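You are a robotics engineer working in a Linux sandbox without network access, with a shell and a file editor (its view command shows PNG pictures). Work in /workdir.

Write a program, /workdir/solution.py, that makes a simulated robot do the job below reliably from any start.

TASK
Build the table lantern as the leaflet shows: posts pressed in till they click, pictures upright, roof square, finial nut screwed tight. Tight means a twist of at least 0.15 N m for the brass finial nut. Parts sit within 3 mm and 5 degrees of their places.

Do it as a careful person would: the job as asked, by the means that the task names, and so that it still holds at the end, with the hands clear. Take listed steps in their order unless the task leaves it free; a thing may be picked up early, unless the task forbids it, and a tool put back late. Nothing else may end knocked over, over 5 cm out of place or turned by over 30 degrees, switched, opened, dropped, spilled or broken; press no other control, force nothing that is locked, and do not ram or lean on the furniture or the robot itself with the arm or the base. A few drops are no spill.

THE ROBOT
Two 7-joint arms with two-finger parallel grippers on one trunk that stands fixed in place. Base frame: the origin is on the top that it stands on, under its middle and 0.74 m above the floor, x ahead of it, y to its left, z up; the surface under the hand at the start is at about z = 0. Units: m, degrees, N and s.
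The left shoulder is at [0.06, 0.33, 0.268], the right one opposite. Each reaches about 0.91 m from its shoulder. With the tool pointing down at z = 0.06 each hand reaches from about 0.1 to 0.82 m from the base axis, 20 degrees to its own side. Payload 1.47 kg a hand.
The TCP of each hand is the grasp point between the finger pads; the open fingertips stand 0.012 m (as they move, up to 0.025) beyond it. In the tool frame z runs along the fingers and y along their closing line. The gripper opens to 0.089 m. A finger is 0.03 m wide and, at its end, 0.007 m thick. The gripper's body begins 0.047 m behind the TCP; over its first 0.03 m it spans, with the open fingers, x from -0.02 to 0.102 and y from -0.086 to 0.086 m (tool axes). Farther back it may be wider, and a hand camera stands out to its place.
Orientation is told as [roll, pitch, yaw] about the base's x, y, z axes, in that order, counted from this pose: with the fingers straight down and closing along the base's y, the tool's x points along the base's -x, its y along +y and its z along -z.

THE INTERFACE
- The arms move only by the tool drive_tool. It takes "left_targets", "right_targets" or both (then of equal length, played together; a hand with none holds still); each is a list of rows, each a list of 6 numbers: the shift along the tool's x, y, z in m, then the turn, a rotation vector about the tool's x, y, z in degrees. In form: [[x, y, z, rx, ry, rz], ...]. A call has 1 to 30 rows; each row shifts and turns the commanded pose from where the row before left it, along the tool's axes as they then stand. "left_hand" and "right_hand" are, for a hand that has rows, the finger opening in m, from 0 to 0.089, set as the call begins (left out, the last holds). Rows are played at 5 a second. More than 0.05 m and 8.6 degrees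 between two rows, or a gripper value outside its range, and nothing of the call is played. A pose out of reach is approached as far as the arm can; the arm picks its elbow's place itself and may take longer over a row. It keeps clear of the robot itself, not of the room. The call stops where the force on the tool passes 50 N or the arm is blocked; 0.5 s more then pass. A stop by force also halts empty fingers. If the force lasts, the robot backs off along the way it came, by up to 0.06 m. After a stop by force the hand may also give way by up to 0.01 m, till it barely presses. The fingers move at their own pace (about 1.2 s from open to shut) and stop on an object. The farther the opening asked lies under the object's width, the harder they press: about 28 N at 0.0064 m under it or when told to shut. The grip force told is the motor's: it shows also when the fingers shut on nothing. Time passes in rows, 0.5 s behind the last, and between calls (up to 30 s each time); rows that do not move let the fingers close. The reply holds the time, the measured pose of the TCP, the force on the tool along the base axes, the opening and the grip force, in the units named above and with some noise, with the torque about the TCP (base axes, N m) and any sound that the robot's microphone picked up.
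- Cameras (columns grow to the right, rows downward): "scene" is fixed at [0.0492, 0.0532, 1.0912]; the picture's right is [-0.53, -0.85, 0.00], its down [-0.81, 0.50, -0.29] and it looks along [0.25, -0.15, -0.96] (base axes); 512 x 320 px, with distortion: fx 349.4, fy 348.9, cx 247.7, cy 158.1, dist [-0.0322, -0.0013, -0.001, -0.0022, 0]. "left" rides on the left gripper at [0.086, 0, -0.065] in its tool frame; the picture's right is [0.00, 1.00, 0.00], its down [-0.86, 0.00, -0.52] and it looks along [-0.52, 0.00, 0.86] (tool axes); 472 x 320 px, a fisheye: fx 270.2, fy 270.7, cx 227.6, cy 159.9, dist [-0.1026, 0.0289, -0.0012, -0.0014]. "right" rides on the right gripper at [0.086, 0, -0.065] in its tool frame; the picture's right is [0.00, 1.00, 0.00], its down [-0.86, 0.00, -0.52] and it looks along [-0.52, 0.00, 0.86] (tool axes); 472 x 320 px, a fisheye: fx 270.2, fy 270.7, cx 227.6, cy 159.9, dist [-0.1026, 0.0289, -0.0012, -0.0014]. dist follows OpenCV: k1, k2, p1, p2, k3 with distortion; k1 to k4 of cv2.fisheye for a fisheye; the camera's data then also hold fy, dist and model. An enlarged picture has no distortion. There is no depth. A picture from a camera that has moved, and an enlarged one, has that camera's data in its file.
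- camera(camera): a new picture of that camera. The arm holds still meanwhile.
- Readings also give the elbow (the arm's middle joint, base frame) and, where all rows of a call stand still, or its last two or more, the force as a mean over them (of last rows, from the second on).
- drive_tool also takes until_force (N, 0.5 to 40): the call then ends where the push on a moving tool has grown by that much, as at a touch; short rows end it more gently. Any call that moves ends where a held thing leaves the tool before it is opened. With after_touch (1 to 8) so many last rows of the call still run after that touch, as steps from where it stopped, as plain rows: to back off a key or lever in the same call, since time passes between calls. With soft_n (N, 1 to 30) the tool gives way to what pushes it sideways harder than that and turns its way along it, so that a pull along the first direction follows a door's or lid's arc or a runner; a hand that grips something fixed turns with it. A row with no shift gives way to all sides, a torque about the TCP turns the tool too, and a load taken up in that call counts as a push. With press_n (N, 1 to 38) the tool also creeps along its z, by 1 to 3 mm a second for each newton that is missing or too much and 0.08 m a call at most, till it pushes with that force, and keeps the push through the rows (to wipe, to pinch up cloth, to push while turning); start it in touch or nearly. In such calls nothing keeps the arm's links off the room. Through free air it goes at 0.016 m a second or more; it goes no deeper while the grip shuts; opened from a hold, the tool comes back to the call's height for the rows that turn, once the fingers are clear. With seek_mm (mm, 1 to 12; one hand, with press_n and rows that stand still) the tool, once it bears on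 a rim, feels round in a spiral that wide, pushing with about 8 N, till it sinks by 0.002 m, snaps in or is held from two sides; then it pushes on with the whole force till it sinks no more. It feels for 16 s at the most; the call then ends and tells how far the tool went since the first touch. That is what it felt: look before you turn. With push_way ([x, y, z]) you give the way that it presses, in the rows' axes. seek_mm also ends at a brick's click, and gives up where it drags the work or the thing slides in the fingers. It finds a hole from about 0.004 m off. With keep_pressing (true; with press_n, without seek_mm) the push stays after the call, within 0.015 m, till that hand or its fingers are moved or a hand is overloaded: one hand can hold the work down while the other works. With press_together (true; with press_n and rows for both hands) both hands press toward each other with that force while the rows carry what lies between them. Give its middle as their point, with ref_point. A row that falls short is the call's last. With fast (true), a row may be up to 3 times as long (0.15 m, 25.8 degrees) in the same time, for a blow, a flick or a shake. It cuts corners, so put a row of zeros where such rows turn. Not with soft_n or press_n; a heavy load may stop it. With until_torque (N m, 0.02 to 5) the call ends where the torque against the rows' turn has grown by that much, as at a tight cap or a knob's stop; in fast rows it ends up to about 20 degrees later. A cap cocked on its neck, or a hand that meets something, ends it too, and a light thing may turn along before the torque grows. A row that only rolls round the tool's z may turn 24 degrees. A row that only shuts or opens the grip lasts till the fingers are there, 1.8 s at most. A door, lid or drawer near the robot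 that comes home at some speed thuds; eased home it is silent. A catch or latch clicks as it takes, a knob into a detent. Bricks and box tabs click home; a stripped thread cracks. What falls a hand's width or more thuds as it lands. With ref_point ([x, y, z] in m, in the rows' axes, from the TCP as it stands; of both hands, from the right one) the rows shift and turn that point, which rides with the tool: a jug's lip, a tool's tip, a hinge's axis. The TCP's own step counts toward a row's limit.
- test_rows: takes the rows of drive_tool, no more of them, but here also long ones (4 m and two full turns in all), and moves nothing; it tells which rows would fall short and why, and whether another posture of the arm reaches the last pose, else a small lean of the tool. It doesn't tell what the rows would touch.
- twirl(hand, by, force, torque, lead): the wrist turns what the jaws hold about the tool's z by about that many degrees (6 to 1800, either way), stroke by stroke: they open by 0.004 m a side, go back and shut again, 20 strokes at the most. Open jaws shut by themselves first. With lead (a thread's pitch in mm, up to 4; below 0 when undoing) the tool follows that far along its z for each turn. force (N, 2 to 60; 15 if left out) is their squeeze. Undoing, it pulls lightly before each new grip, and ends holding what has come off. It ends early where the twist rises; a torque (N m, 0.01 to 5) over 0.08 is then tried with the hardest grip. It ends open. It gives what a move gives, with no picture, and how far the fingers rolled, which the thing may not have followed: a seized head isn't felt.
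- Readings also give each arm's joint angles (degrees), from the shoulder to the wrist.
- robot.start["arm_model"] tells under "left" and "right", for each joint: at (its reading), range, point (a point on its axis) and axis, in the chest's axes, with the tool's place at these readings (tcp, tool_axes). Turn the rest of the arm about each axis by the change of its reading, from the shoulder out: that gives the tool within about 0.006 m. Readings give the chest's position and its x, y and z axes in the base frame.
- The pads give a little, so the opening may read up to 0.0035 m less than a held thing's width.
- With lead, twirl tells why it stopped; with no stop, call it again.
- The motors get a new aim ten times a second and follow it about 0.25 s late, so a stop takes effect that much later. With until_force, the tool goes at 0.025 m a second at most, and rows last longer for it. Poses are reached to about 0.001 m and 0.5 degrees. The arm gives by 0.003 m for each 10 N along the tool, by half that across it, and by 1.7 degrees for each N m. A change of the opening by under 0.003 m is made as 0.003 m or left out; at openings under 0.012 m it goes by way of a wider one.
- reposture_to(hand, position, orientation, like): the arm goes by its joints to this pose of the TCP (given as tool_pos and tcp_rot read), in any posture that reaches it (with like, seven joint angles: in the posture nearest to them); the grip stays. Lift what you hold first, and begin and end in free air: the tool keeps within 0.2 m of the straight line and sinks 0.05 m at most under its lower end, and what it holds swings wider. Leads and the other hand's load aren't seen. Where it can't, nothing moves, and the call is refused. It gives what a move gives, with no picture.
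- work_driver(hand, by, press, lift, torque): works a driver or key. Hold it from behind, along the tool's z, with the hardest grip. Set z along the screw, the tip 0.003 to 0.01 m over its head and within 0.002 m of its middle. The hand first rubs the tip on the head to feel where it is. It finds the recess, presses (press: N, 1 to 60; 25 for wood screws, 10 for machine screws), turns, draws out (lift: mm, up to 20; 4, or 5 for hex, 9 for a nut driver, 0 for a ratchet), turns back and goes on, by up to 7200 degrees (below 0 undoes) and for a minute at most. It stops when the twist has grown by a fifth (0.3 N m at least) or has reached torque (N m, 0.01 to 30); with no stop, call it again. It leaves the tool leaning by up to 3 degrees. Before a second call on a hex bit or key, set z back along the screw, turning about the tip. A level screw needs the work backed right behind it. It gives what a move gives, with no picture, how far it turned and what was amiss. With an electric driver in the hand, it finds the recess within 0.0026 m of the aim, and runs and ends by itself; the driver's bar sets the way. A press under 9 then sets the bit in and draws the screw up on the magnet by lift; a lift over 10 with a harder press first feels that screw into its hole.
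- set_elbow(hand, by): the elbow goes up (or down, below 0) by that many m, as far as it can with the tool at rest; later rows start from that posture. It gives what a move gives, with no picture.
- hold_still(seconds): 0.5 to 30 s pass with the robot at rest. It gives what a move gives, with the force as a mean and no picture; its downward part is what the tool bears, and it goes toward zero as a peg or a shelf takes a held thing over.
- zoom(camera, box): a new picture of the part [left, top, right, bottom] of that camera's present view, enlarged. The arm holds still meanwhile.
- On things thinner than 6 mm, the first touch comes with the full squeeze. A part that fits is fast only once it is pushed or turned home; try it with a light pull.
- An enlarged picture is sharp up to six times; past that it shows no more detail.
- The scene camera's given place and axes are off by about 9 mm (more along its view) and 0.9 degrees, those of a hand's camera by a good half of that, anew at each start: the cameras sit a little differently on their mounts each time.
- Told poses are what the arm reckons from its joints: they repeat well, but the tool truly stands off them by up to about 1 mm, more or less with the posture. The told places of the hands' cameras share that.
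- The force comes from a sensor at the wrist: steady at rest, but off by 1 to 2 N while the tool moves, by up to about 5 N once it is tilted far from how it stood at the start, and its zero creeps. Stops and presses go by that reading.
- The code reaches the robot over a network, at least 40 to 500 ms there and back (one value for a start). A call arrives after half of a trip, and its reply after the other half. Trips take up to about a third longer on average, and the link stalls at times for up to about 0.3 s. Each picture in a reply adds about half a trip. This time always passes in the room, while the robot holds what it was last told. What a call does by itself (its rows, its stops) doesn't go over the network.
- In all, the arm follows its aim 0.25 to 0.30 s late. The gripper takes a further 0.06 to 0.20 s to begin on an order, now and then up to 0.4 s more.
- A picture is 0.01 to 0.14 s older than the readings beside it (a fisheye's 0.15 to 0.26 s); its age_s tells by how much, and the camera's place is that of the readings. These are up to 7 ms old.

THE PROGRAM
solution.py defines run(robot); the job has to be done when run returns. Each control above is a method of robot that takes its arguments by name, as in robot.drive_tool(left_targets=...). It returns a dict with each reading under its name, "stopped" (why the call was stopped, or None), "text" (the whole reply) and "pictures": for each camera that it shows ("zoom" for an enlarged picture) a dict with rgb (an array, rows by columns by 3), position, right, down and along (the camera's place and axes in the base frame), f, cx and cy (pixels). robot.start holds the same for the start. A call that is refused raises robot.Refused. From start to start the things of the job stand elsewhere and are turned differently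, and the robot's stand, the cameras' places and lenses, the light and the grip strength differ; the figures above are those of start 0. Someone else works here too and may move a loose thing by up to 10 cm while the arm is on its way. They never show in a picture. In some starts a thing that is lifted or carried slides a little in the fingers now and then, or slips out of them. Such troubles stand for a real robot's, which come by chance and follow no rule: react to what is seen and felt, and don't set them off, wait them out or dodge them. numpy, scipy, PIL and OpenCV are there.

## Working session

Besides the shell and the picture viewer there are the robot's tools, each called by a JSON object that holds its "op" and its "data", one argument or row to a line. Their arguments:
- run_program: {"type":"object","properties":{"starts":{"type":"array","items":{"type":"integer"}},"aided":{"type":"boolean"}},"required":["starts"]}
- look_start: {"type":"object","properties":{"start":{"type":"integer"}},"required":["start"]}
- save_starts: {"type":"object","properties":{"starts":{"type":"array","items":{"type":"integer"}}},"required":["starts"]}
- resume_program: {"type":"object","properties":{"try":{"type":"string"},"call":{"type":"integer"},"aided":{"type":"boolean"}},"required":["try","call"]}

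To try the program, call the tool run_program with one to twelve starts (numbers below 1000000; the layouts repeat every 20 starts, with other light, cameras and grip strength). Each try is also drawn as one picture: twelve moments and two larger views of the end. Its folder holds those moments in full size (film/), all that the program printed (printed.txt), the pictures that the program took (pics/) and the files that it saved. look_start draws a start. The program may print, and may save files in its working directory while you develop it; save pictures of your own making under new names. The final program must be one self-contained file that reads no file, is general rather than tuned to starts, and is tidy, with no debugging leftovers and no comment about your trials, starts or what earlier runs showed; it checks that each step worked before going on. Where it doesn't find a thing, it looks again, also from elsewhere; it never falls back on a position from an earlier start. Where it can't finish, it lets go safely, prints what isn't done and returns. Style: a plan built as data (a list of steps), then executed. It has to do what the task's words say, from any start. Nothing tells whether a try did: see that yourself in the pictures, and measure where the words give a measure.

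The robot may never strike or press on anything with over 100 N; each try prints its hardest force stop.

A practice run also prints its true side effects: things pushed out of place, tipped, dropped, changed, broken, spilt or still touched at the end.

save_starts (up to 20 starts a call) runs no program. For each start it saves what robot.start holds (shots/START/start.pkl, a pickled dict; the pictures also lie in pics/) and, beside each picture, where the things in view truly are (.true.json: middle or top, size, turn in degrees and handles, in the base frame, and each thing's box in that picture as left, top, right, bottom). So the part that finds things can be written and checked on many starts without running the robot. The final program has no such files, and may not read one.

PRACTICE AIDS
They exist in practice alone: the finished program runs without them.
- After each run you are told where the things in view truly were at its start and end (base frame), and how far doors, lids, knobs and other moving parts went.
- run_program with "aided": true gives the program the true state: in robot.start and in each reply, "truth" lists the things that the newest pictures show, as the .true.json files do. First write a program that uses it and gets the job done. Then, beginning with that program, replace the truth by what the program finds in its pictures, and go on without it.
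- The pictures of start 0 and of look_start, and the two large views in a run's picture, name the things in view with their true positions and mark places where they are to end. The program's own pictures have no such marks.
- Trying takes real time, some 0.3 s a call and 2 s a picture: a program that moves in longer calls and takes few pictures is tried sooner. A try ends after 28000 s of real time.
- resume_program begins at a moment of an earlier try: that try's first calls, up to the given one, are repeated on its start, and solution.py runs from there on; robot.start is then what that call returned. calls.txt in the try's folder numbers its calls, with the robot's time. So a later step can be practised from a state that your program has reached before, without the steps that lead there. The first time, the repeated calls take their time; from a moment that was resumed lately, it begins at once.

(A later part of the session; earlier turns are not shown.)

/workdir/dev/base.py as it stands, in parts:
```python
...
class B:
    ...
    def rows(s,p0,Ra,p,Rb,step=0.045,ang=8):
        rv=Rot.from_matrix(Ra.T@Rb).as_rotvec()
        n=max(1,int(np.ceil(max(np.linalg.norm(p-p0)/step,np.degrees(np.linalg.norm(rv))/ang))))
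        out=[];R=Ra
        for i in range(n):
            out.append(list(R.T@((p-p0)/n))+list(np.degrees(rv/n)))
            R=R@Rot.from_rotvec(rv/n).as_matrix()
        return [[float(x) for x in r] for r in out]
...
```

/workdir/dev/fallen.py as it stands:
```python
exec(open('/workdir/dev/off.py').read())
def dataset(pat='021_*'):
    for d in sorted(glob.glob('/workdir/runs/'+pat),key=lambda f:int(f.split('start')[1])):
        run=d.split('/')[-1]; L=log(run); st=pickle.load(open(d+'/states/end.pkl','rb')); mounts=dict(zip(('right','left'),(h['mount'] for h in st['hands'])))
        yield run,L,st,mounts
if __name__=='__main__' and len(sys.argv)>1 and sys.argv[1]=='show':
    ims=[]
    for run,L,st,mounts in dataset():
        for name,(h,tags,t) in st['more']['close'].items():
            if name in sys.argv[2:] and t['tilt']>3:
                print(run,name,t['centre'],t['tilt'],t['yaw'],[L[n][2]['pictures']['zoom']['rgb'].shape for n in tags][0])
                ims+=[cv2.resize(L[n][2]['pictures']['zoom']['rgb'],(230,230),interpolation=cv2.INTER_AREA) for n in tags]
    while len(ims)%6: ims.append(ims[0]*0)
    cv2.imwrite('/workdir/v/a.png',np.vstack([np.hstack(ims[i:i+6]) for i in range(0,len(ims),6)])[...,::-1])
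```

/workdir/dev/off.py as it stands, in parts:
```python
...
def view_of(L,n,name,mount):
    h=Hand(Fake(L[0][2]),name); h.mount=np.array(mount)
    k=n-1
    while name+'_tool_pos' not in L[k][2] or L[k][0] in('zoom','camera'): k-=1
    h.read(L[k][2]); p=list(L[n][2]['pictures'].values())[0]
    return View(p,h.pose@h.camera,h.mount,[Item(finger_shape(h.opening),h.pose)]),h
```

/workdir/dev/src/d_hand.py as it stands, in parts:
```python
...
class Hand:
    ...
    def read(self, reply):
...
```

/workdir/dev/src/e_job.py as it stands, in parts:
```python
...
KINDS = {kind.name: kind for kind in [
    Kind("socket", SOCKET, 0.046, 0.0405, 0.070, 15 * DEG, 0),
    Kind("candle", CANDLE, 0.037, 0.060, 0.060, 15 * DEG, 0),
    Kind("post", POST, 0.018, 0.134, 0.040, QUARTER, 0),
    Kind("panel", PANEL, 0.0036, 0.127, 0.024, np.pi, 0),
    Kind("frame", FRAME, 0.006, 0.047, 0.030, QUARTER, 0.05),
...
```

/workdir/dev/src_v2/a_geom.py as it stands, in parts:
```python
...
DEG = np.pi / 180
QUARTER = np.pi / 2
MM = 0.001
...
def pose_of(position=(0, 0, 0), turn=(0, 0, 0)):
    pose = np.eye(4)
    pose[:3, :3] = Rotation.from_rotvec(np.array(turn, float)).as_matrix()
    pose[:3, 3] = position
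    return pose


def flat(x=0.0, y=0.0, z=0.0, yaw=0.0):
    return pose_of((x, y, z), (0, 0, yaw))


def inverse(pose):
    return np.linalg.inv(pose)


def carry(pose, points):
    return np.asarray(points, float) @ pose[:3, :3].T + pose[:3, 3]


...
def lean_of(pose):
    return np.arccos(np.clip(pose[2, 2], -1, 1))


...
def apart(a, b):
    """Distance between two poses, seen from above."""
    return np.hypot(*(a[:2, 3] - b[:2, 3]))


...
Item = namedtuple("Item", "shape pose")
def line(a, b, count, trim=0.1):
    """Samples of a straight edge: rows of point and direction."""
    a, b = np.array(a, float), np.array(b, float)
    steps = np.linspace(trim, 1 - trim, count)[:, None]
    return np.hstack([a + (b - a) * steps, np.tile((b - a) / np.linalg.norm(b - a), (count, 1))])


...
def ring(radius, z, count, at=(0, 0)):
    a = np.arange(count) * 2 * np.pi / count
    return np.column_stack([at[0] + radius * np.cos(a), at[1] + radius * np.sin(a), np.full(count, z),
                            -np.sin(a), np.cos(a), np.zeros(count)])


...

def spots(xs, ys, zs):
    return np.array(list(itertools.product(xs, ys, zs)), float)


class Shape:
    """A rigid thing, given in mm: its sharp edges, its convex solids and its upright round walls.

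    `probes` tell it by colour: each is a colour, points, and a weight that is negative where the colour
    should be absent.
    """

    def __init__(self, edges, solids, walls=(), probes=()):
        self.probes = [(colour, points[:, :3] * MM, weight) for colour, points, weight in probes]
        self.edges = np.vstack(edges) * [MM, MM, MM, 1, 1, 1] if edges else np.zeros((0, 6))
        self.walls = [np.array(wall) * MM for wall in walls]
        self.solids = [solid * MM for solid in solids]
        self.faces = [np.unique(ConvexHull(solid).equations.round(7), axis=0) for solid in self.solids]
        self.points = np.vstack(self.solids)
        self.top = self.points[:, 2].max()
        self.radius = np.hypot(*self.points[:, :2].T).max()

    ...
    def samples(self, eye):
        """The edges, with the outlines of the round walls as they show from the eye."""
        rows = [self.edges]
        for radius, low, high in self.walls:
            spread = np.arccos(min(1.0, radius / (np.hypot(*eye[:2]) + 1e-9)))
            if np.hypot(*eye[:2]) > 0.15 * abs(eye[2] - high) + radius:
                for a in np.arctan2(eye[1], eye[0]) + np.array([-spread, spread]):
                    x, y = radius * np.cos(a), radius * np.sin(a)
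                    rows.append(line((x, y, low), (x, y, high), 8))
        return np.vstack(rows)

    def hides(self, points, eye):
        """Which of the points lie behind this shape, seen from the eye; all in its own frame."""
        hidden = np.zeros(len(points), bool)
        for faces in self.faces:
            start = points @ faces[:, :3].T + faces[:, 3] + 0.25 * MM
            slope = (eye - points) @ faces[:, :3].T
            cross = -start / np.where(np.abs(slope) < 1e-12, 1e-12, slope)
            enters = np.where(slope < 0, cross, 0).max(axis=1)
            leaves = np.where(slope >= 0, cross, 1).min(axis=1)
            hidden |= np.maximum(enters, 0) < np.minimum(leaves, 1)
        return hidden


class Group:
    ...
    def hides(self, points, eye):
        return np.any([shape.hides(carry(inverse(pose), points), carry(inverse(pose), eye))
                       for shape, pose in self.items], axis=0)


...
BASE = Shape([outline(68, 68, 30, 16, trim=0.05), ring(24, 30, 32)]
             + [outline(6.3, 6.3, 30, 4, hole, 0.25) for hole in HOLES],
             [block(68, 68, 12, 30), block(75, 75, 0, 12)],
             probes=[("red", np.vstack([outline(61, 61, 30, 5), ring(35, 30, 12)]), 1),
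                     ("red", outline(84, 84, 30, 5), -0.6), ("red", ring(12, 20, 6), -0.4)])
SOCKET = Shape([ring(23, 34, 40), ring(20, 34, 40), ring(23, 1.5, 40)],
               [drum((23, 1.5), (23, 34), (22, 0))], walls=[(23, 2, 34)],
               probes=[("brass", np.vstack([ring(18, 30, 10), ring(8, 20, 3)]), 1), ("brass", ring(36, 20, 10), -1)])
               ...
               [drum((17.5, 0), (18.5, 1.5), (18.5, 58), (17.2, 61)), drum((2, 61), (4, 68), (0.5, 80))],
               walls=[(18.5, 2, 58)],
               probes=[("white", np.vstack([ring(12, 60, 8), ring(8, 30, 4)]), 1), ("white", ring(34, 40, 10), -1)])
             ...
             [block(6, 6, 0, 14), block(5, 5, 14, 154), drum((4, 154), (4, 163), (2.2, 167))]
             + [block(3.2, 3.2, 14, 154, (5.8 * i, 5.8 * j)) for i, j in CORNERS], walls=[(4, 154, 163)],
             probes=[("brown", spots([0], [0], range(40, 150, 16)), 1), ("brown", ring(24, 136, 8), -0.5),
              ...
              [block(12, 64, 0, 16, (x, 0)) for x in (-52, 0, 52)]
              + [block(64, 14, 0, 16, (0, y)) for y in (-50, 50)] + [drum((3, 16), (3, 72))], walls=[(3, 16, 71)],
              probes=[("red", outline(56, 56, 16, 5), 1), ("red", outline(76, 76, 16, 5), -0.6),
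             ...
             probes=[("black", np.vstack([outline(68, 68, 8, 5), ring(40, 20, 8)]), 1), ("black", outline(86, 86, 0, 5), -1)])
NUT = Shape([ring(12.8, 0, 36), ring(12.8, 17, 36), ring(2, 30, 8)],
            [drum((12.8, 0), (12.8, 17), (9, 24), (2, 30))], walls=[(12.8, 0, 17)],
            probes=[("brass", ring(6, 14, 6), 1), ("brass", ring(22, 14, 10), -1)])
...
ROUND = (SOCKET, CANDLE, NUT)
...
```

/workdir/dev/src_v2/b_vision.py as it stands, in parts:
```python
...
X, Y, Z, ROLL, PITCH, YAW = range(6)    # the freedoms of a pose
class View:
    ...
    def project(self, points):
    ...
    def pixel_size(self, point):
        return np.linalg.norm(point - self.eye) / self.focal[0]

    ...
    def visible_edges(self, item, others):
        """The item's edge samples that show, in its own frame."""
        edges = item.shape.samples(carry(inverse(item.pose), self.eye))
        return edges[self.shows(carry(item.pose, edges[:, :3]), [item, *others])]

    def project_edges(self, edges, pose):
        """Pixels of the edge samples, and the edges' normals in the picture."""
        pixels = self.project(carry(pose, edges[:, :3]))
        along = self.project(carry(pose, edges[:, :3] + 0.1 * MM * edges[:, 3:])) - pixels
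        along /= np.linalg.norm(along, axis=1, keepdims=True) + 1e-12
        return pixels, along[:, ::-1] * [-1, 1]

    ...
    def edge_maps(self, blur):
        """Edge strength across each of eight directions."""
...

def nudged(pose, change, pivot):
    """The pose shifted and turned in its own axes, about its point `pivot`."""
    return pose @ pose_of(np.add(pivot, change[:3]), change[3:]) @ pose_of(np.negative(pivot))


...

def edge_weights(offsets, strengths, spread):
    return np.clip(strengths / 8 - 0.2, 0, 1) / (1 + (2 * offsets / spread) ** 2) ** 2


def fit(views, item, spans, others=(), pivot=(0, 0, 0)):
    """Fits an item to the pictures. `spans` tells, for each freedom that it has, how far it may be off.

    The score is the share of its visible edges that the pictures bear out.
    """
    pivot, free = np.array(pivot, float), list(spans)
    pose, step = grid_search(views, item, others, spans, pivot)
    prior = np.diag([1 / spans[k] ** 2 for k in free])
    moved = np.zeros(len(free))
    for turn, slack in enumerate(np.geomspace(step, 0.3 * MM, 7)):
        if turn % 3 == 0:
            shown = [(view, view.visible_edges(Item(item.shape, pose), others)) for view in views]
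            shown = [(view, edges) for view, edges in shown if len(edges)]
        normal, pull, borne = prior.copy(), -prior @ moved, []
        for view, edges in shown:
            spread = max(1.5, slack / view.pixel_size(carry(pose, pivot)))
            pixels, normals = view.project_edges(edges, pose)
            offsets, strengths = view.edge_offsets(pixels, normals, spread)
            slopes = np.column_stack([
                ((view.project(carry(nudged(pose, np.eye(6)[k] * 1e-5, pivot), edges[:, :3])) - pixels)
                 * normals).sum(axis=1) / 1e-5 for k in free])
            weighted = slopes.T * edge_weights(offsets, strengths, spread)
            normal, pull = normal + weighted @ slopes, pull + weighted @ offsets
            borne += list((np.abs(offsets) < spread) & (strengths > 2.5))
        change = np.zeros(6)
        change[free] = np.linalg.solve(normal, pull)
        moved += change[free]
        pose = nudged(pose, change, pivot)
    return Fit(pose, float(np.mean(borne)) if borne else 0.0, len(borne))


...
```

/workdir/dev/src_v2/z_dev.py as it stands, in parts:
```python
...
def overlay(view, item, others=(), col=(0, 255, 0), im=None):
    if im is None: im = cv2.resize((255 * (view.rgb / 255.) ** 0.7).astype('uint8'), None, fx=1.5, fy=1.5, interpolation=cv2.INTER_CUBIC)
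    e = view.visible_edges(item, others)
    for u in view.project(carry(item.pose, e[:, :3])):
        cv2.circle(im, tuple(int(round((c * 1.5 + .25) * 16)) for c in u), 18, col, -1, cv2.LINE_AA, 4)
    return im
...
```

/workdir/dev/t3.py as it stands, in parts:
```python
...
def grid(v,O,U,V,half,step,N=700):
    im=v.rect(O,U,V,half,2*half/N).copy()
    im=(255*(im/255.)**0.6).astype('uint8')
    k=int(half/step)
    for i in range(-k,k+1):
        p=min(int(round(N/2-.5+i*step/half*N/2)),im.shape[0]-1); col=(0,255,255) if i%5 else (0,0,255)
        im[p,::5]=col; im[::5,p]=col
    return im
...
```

View /workdir/v/a.png

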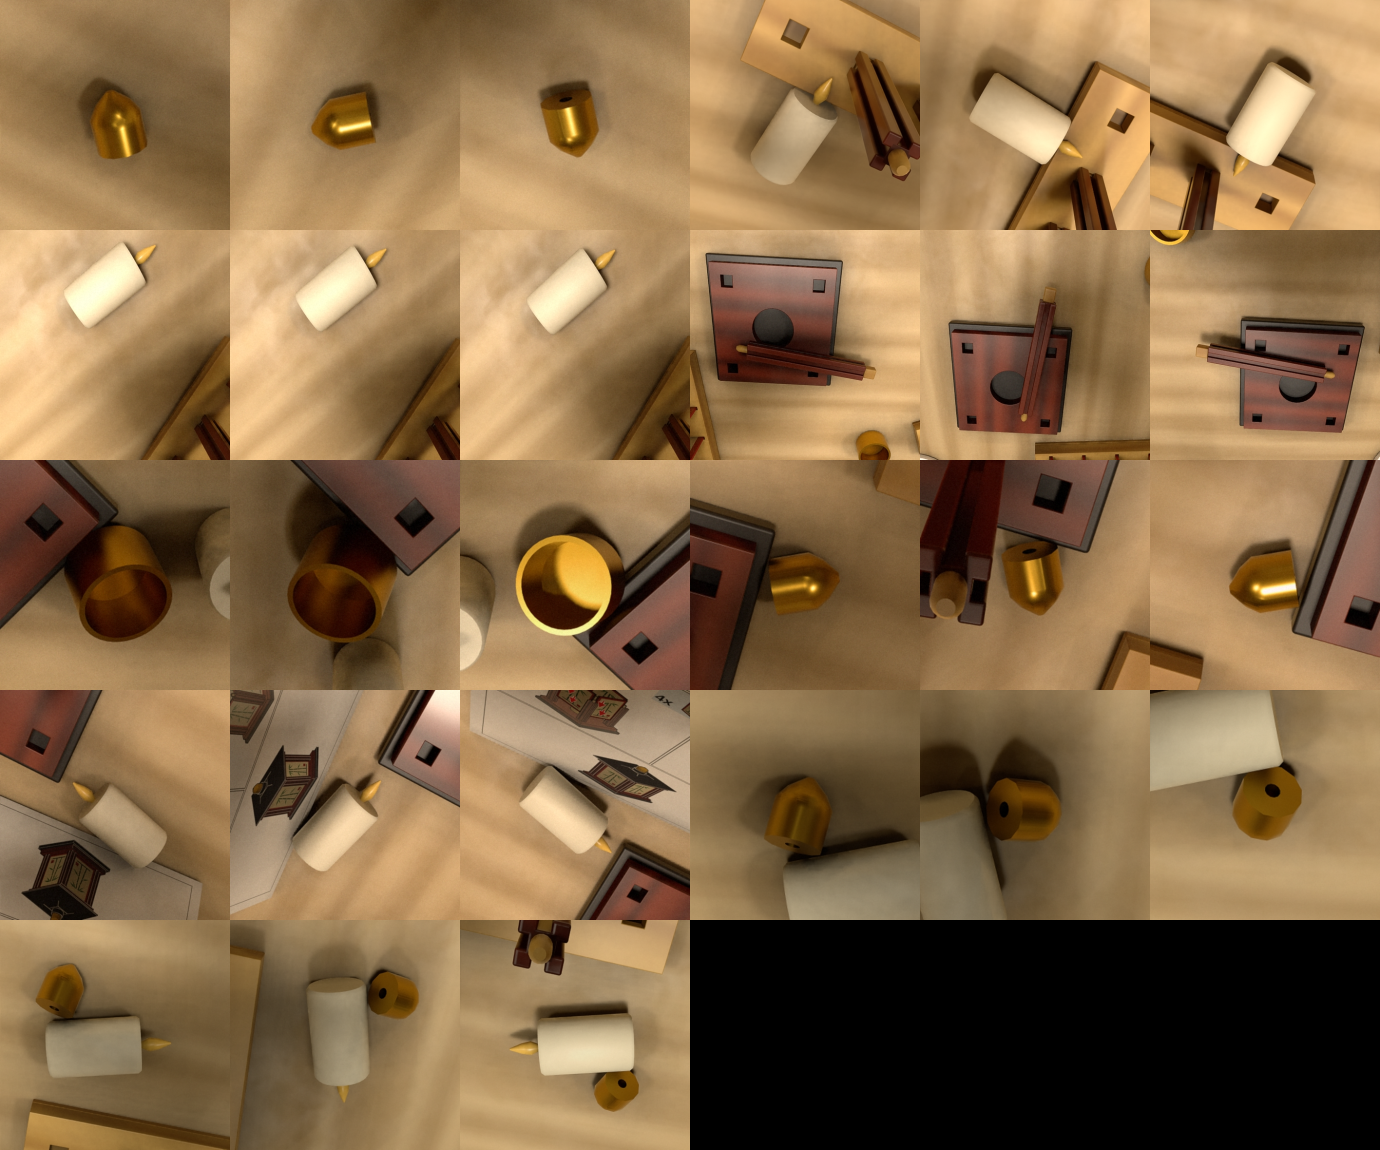

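```bash
cd /workdir; python3 - <<'EOF'
def edit(p):
    global s,path
    path=p; s=open(p).read()
def rep(a,b,n=1):
    global s
    assert s.count(a)==n,(a,s.count(a))
    s=s.replace(a,b)
def save(): open(path,'w').write(s)
edit('dev/src/a_geom.py')
rep('''its convex solids and its upright round walls.

    `probes` tell it by colour: each is a colour, points, and a weight that is negative where the colour
    should be absent.''','''its convex solids and its round walls.

    A wall is a list of pairs of radius and height. `probes` tell the thing by colour: each is a colour,
    points, and a weight that is negative where the colour should be absent.''')
rep('''        self.walls = [np.array(wall) * MM for wall in walls]
''','''        self.bands = [np.array([*low, *high]) * MM for wall in walls for low, high in zip(wall, wall[1:])]
''')
rep('''        rows = [self.edges]
        for radius, low, high in self.walls:
            spread = np.arccos(min(1.0, radius / (np.hypot(*eye[:2]) + 1e-9)))
            if np.hypot(*eye[:2]) > 0.15 * abs(eye[2] - high) + radius:
                for a in np.arctan2(eye[1], eye[0]) + np.array([-spread, spread]):
                    x, y = radius * np.cos(a), radius * np.sin(a)
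                    rows.append(line((x, y, low), (x, y, high), 8))
        return np.vstack(rows)
''','''        rows, distance = [self.edges], np.hypot(*eye[:2])
        for r0, z0, r1, z1 in self.bands:
            radius = r0 + (r1 - r0) * (eye[2] - z0) / (z1 - z0)
            if distance > abs(radius) + 0.15 * abs(eye[2] - z1):
                for a in np.arctan2(eye[1], eye[0]) + np.arccos(radius / distance) * np.array([-1, 1]):
                    x, y = np.cos(a), np.sin(a)
                    rows.append(line((r0 * x, r0 * y, z0), (r1 * x, r1 * y, z1), 8 if z1 - z0 > 0.012 else 4))
        return np.vstack(rows)
''')
rep('walls=[(23, 2, 34)]','walls=[[(23, 2), (23, 34)]]')
rep('walls=[(18.5, 2, 58)]','walls=[[(18.5, 2), (18.5, 58)], [(2.5, 62), (4, 68), (0.8, 79)]]')
rep('walls=[(4, 154, 163)]','walls=[[(4, 154), (4, 163)]]')
rep('walls=[(3, 16, 71)]','walls=[[(3, 16), (3, 71)]]')
rep('walls=[(12.8, 0, 17)]','walls=[[(12.8, 0), (12.8, 17), (9, 24), (2, 30)]]')
save()
edit('dev/src/b_vision.py')
a=s.index('def nudged('); b=s.index('def edge_weights')
s=s[:a]+'''def nudged(pose, change, frame):
    """The pose shifted along and turned about the axes of a frame."""
    return frame @ pose_of(change[:3], change[3:]) @ inverse(frame) @ pose


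def grid_search(views, item, spans, others, frame, budget=3000, finest=0.5 * MM):
    """The pose, within the span of each freedom, at which the item's edges meet most edges.

    Returns it with the mean strength of these edges and the step of the grid.
    """
    offset = inverse(frame) @ item.pose
    levers = [1, 1, 1, *(np.linalg.norm(np.cross(axis, carry(offset, item.shape.points)), axis=1).max() for axis in np.eye(3))]
    travel = np.array([spans[k] * levers[k] for k in spans])
    pixel = min(view.pixel_size(frame[:3, 3]) for view in views)
    step = max(finest, pixel, (np.prod(2 * travel) / budget) ** (1 / len(spans)))
    axes = [np.linspace(-spans[k], spans[k], 2 * int(np.ceil(t / step)) + 1) for k, t in zip(spans, travel)]
    changes = np.zeros((np.prod([len(axis) for axis in axes]), 6))
    changes[:, list(spans)] = list(itertools.product(*axes))
    turns = Rotation.from_rotvec(changes[:, 3:]).as_matrix()
    total, count = np.zeros(len(changes)), 1
    for view in views:
        edges = view.visible_edges(item, others)
        if len(edges) == 0:
            continue
        normals = view.project_edges(edges, item.pose)[1]
        way = np.round(np.arctan2(normals[:, 1], normals[:, 0]) * 8 / np.pi).astype(int) % 8
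        maps = view.edge_maps(max(1, round(0.7 * step / view.pixel_size(frame[:3, 3]))))
        points = carry(offset, edges[:, :3]) @ turns.transpose(0, 2, 1) + changes[:, None, :3]
        pixels = np.clip(view.project(carry(frame, points)).round(), 0, view.size - 1).astype(int)
        total, count = total + maps[way, pixels[..., 1], pixels[..., 0]].sum(axis=1), count + len(edges)
    return nudged(item.pose, changes[total.argmax()], frame), total.max() / count, step


'''+s[b:]
rep('''def fit(views, item, spans, others=(), pivot=(0, 0, 0)):
    """Fits an item to the pictures. `spans` tells, for each freedom that it has, how far it may be off.

    The score is the share of its visible edges that the pictures bear out.
    """
    pivot, free = np.array(pivot, float), list(spans)
    pose, step = grid_search(views, item, others, spans, pivot)
''','''def fit(views, item, spans, others=(), frame=None):
    """Fits an item to the pictures. `spans` tells, for each freedom that it has, how far it may be off.

    The freedoms are those of `frame`, or else the item's own. The score is the share of its visible edges
    that the pictures bear out.
    """
    frame, free = item.pose if frame is None else frame, list(spans)
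    pose, _, step = grid_search(views, item, spans, others, frame)
''')
rep('view.pixel_size(carry(pose, pivot))','view.pixel_size(frame[:3, 3])')
rep('np.eye(6)[k] * 1e-5, pivot)','np.eye(6)[k] * 1e-5, frame)')
rep('pose = nudged(pose, change, pivot)','pose = nudged(pose, change, frame)')
save()
EOF
cat > dev/t19.py <<'EOF'
import sys; args=sys.argv[1:]; sys.argv=sys.argv[:1]
exec(open('/workdir/dev/fallen.py').read()); import time
def attitudes(shape, most, period, slack):
    """Turns of a part about its middle, so close together that none of its points skips more than `slack`."""
    step = slack / max(shape.radius, shape.top / 2)
    spins = np.arange(0, period, slack / shape.radius) if shape not in ROUND else [0]
    for tilt in np.linspace(0, most, int(np.ceil(most / step)) + 1):
        for way in np.arange(0, 2 * np.pi, step / max(np.sin(tilt), 1e-3)):
            for spin in spins:
                yield pose_of(turn=tilt * np.array([np.cos(way), np.sin(way), 0])) @ flat(z=-shape.top / 2, yaw=spin)
def locate(views, shape, most, period, place, others):
    slack = 0.008 + 0.15 * max(shape.radius, shape.top / 2)
    spans = {X: 0.016, Y: 0.016, Z: 0.016}
    guesses = [grid_search(views, Item(shape, place @ turn), spans, others, place, finest=slack / 2.5) for turn in attitudes(shape, most, period, slack)]
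    turn = 0.6 * slack / max(shape.radius, shape.top / 2)
    spans = {X: 4*MM, Y: 4*MM, Z: 4*MM, ROLL: turn, PITCH: turn, **({} if shape in ROUND else {YAW: 0.6 * slack / shape.radius})}
    fits = [fit(views, Item(shape, pose), spans, others, pose @ flat(z=shape.top / 2)) for pose, _, _ in sorted(guesses, key=lambda g: -g[1])[:8]]
    return sorted(fits, key=lambda f: -f.score), len(guesses)
MOST=dict(socket=180,candle=120,nut=135,post=105,panel=30,frame=45,roof=45); ims=[]
rng=np.random.default_rng(0)
for run,L,st,mounts in dataset():
    known=[Item(BASE,st['base'])]+[Item(globals()[s],p) for lot in st['lots'].values() for s,p in lot]
    for name,(h,tags,t) in st['more']['close'].items():
        if name not in args: continue
        k=KINDS[name]; views=[view_of(L,n,h,mounts[h])[0] for n in tags]; t0=time.time()
        fits,n=locate(views,k.shape,MOST[name]*DEG,k.period,flat(*(np.array(t['centre'])+rng.uniform(-.008,.008,3))),known)
        r=fits[0]; c=carry(r.pose,(0,0,k.shape.top/2))
        print(run,name,t['tilt'],f"| {lean_of(r.pose)/DEG:.0f} err {np.round((c-t['centre'])*1e3,1)} n {r.count}",' '.join(f"{f.score*100:.0f}@{np.arccos(np.clip(f.pose[:3,2]@r.pose[:3,2],-1,1))/DEG:.0f}" for f in fits),n,f'{time.time()-t0:.1f}s')
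        if t['tilt']>3: ims+=[cv2.resize(overlay(v,Item(k.shape,r.pose),known,k=1),(330,330),interpolation=cv2.INTER_AREA) for v in views[:2]]
while len(ims)%4: ims.append(ims[0]*0)
cv2.imwrite('/workdir/v/a.png',np.vstack([np.hstack(ims[i:i+4]) for i in range(0,len(ims),4)])[...,::-1])
EOF
OMP_NUM_THREADS=1 python3 dev/t19.py nut socket candle post
```

```text
021_start0 nut 90 | 89 err [-2.2 -0.2  0.4] n 269 75@0 50@79 47@60 45@113 44@75 43@68 41@108 35@91 33 6.4s
021_start0 candle 0 | 1 err [-1.3  0.4  0.4] n 246 84@0 78@1 63@2 51@6 51@4 45@11 44@7 43@7 88 9.6s
021_start1 nut 0 | 1 err [-0.1  0.2 -0.1] n 239 72@0 71@0 43@19 42@20 42@11 42@160 41@164 36@126 33 6.9s
021_start1 socket 0 | 87 err [ 5.  -1.7  5.1] n 100 47@0 45@80 40@176 40@65 39@64 37@173 35@83 32@86 60 5.1s
021_start1 candle 83 | 82 err [ 0.1 -0.8  0.1] n 227 74@0 73@0 71@2 67@2 64@4 63@178 60@178 17@95 88 9.4s
021_start4 nut 0 | 1 err [-1.  -0.6  0. ] n 239 54@0 51@1 49@163 47@10 43@10 43@167 38@159 37@165 33 8.1s
021_start4 socket 0 | 1 err [-1.1 -0.7  1.2] n 348 64@0 63@0 62@1 62@2 50@179 45@172 39@174 35@8 60 9.0s
021_start4 candle 90 | 87 err [ 0.  -1.3  1.1] n 282 82@0 75@3 74@1 72@1 33@72 32@106 30@53 27@114 88 9.5s
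021_start4 post 90 | 91 err [  9.6 -14.2  -4.1] n 278 48@0 48@1 47@3 46@167 43@17 43@178 42@17 39@163 158 51.7s
021_start6 nut 0 | 0 err [0.8 0.4 0.3] n 189 78@0 78@0 77@0 55@11 53@13 53@13 50@18 48@163 33 5.4s
021_start6 socket 22 | 158 err [0.1 0.8 2.3] n 197 79@0 78@0 78@0 76@180 75@180 51@176 46@6 45@12 60 7.2s
021_start14 nut 90 | 46 err [-0.7  2.6 -5. ] n 245 49@0 42@69 41@60 41@127 41@132 40@74 40@65 38@103 33 7.5s
021_start14 socket 0 | 1 err [-0.  -1.3  1. ] n 348 58@0 56@0 54@179 48@3 46@2 37@175 31@170 28@163 60 8.0s
021_start14 candle 90 | 89 err [-0.   0.7  1.1] n 254 81@0 61@178 60@178 39@41 34@28 33@15 31@16 29@76 88 9.2s
021_start19 nut 124 | 57 err [10.4 -2.9  6.7] n 247 53@0 52@1 37@83 37@82 33@100 31@105 29@82 28@97 33 6.5s
021_start19 socket 0 | 179 err [0.5 0.2 1.9] n 226 85@0 83@180 82@180 81@180 78@178 77@179 75@1 58@176 60 9.1s
021_start19 candle 90 | 87 err [ 0.3 -0.7 -0.3] n 239 79@0 79@0 79@1 77@1 38@17 28@51 23@28 22@51 88 8.9s
```

View /workdir/v/a.png

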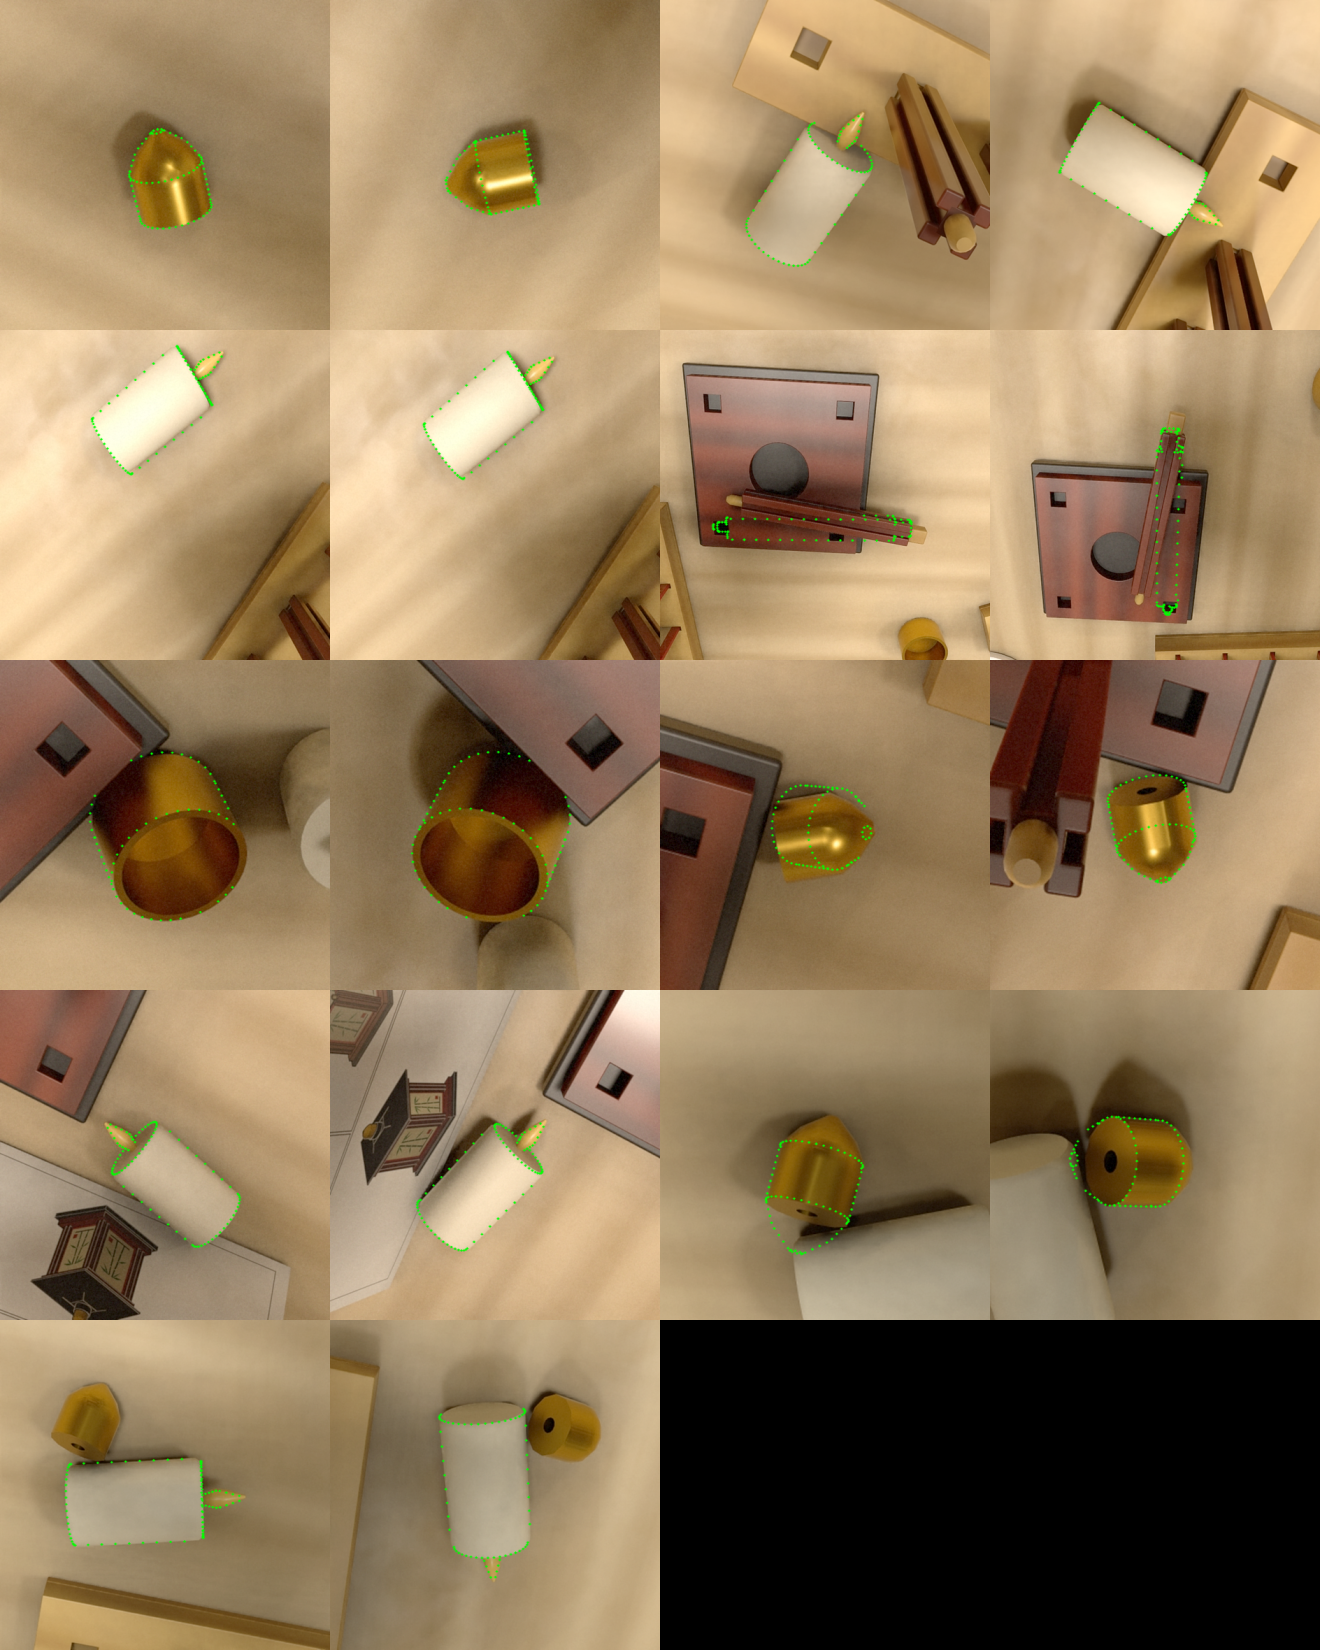

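```bash
cd /workdir; cat > dev/ed.py <<'EOF'
def edit(p):
    global s,path
    path='/workdir/'+p; s=open(path).read()
def rep(a,b,n=1):
    global s
    assert s.count(a)==n,(a,s.count(a))
    s=s.replace(a,b)
def between(a,b,new):
    global s
    i=s.index(a); j=s.index(b,i); s=s[:i]+new+s[j:]
def save(): open(path,'w').write(s)
EOF
python3 - <<'EOF'
exec(open('/workdir/dev/ed.py').read())
edit('dev/src/a_geom.py')
rep('''        self.bands = [np.array([*low, *high]) * MM for wall in walls for low, high in zip(wall, wall[1:])]
''','''        self.walls = [np.array(wall) * MM for wall in walls]
''')
between('        rows, distance = [self.edges]','    def hides(self, points, eye):\n        """Which of the points lie behind this','''        return np.vstack([self.edges, *(row for wall in self.walls for row in wall_outline(wall, eye))])

''')
rep('''def spots(xs''','''def wall_outline(wall, eye):
    """Edge samples where a smooth round wall turns away from the eye: along its bands and round its bends."""
    radii, heights = wall.T
    level = radii[:-1] + np.diff(radii) * (eye[2] - heights[:-1]) / np.diff(heights)
    distance, bearing = np.hypot(*eye[:2]), np.arctan2(eye[1], eye[0])
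    for k, ((r0, z0), (r1, z1)) in enumerate(zip(wall, wall[1:])):
        if distance > abs(level[k]) + 0.15 * abs(eye[2] - z1):
            for a in bearing + np.arccos(level[k] / distance) * np.array([-1, 1]):
                x, y = np.cos(a), np.sin(a)
                yield line((r0 * x, r0 * y, z0), (r1 * x, r1 * y, z1), 8 if z1 - z0 > 0.012 else 4)
        if k:
            bend = ring(r0, z0, int(r0 / 0.00035))
            toward = bend[:, :2] @ eye[:2] / r0
            yield bend[(toward > level[k - 1]) != (toward > level[k])]


def spots(xs''')
rep('NUT = Shape([ring(12.8, 0, 36), ring(12.8, 17, 36), ring(2, 30, 8)],','NUT = Shape([ring(12.8, 0, 36), ring(3, 0, 12)],')
save()
edit('dev/t19.py')
between('def attitudes','ims=[]','''def attitudes(shape, tilts, period, slack):
    for tilt in np.array(tilts) * DEG:
        spins = [0] if shape in ROUND or tilt == QUARTER else np.arange(0, period, slack / shape.radius)
        for way in np.arange(0, 2 * np.pi, slack / max(shape.radius, shape.top / 2) / max(np.sin(tilt), 1e-3)):
            for spin in spins:
                yield flat(yaw=way) @ pose_of(turn=(0, tilt, 0)) @ flat(z=-shape.top / 2, yaw=spin - way * (len(spins) > 1))
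def merit(f): return (f.score - 0.35) * f.count
def locate(views, shape, tilts, period, place, others):
    slack = 0.004 + 0.1 * shape.radius
    others = [o for o in others if apart(o.pose, place) < o.shape.radius + 0.15]
    spans = {X: 0.016, Y: 0.016, Z: 0.016}
    guesses = [grid_search(views, Item(shape, place @ turn), spans, others, place, finest=slack / 2) for turn in attitudes(shape, tilts, period, slack)]
    turn = slack / max(shape.radius, shape.top / 2)
    spans = {X: 3*MM, Y: 3*MM, Z: 3*MM, ROLL: turn, PITCH: turn, **({} if shape in ROUND else {YAW: 0.6 * slack / shape.radius})}
    fits = [fit(views, Item(shape, pose), spans, others, pose @ flat(z=shape.top / 2)) for pose, _, _ in sorted(guesses, key=lambda g: -g[1])[:10]]
    return sorted(fits, key=lambda f: -merit(f)), len(guesses)
MOST=dict(socket=(0,25,90,180),candle=(0,90),nut=(0,90,124),post=(0,90),panel=(0,12,24),frame=(0,12,24),roof=(0,12,24,38)); ''')
rep('MOST[name]*DEG','MOST[name]')
rep('{f.score*100:.0f}@','{merit(f):.0f}@')
rep('n {r.count}','s {r.score:.2f} n {r.count}')
rep('for f in fits)','for f in fits[:6])')
save()
EOF
OMP_NUM_THREADS=1 python3 dev/t19.py frame roof panel > /tmp/o2.txt & OMP_NUM_THREADS=1 python3 dev/t19.py nut socket post candle; wait; cat /tmp/o2.txt
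```

```text
021_start0 nut 90 | 89 err [-2.3 -0.3  0.5] s 0.81 n 221 102@0 99@0 30@87 23@161 18@136 17@91 34 12.2s
021_start0 candle 0 | 0 err [-1.4  0.3  0.3] s 0.84 n 261 128@0 -29@96 -30@95 -33@96 -34@86 -36@96 44 10.4s
021_start1 nut 0 | 2 err [-0.   0.2 -0.7] s 0.64 n 163 47@0 8@141 7@141 5@69 3@64 3@60 34 9.6s
021_start1 socket 0 | 97 err [-2.6  7.  -4.6] s 0.45 n 194 19@0 13@175 12@108 11@7 10@74 10@103 35 5.5s
021_start1 candle 83 | 82 err [ 0.  -0.8  0.2] s 0.74 n 229 90@0 83@1 72@177 69@177 63@178 38@6 44 8.7s
021_start4 nut 0 | 1 err [-0.6 -0.7 -0.2] s 0.57 n 165 36@0 19@89 15@64 10@62 9@67 -2@88 34 11.1s
021_start4 socket 0 | 1 err [-0.7 -0.4  1.2] s 0.63 n 347 96@0 44@4 34@7 28@4 28@4 23@5 35 13.7s
021_start4 candle 90 | 87 err [-0.3 -1.3 -0.3] s 0.77 n 278 117@0 112@1 110@1 33@4 30@9 25@90 44 7.8s
021_start4 post 90 | 90 err [-1.5 -0.5  1.5] s 0.88 n 320 169@0 165@0 108@178 100@178 86@177 78@3 104 33.7s
021_start6 nut 0 | 1 err [0.7 0.3 0.4] s 0.79 n 135 60@0 14@95 8@82 7@67 6@74 5@70 34 9.4s
021_start6 socket 22 | 22 err [-0.2  0.5  1. ] s 0.77 n 310 130@0 128@0 122@0 121@0 110@1 15@171 35 13.2s
021_start14 nut 90 | 89 err [0.1 0.3 0.7] s 0.75 n 218 88@0 77@1 32@42 23@90 21@93 14@100 34 12.3s
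021_start14 socket 0 | 2 err [-0.2 -0.8  0.9] s 0.52 n 348 60@0 46@2 41@180 27@5 21@4 11@4 35 13.9s
021_start14 candle 90 | 89 err [0.  0.7 1.1] s 0.78 n 255 110@0 109@0 102@0 59@179 56@178 55@176 44 9.6s
021_start19 nut 124 | 124 err [ 0.4 -0.2  0.3] s 0.72 n 255 95@0 93@0 27@10 19@177 18@59 1@59 34 11.5s
021_start19 socket 0 | 1 err [0.6 0.1 0.5] s 0.83 n 347 166@0 136@1 136@1 134@3 116@180 107@4 35 13.4s
021_start19 candle 90 | 87 err [ 0.2 -0.7 -0.3] s 0.81 n 241 112@0 102@0 58@2 34@3 -8@90 -14@11 44 10.2s
Still running in the background as job /tmp/bash_jobs.1000/0d88d51314c4 (pid 5160).
```

```bash
cd /workdir; cat /tmp/o2.txt | tail -40; ps aux | grep -c t19; ps aux | grep t19 | head; ls dev dev/src; wc -l dev/src/*
```

```text
2
agent     5309  0.0  0.0   4320  2668 ?        S    10:38   0:00 grep t19
dev:
base.py
build.py
cal0l.npy
cal0r.npy
ed.py
fallen.py
inhand.py
lay.py
m1.py
m2.py
m3.py
m4.py
m5.py
m6.py
m7.py
m8.py
mech1.py
mont.py
mounts.pkl
moves.py
off.py
pr.py
slides.py
src
src_v1
src_v2
state0.pkl
stats.py
sv.py
t1.py
t10.py
t11.py
t12.py
t13.py
t14.py
t15.py
t16.py
t17.py
t18.py
t19.py
t2.py
t3.py
t4.py
t5.py
t6.py
t7.py
t8.py
t9.py
truth.py
vis0.py

dev/src:
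a_geom.py
b_vision.py
c_find.py
d_hand.py
e_job.py
z_dev.py
  314 dev/src/a_geom.py
  197 dev/src/b_vision.py
   99 dev/src/c_find.py
  184 dev/src/d_hand.py
  408 dev/src/e_job.py
  104 dev/src/z_dev.py
 1306 total
```

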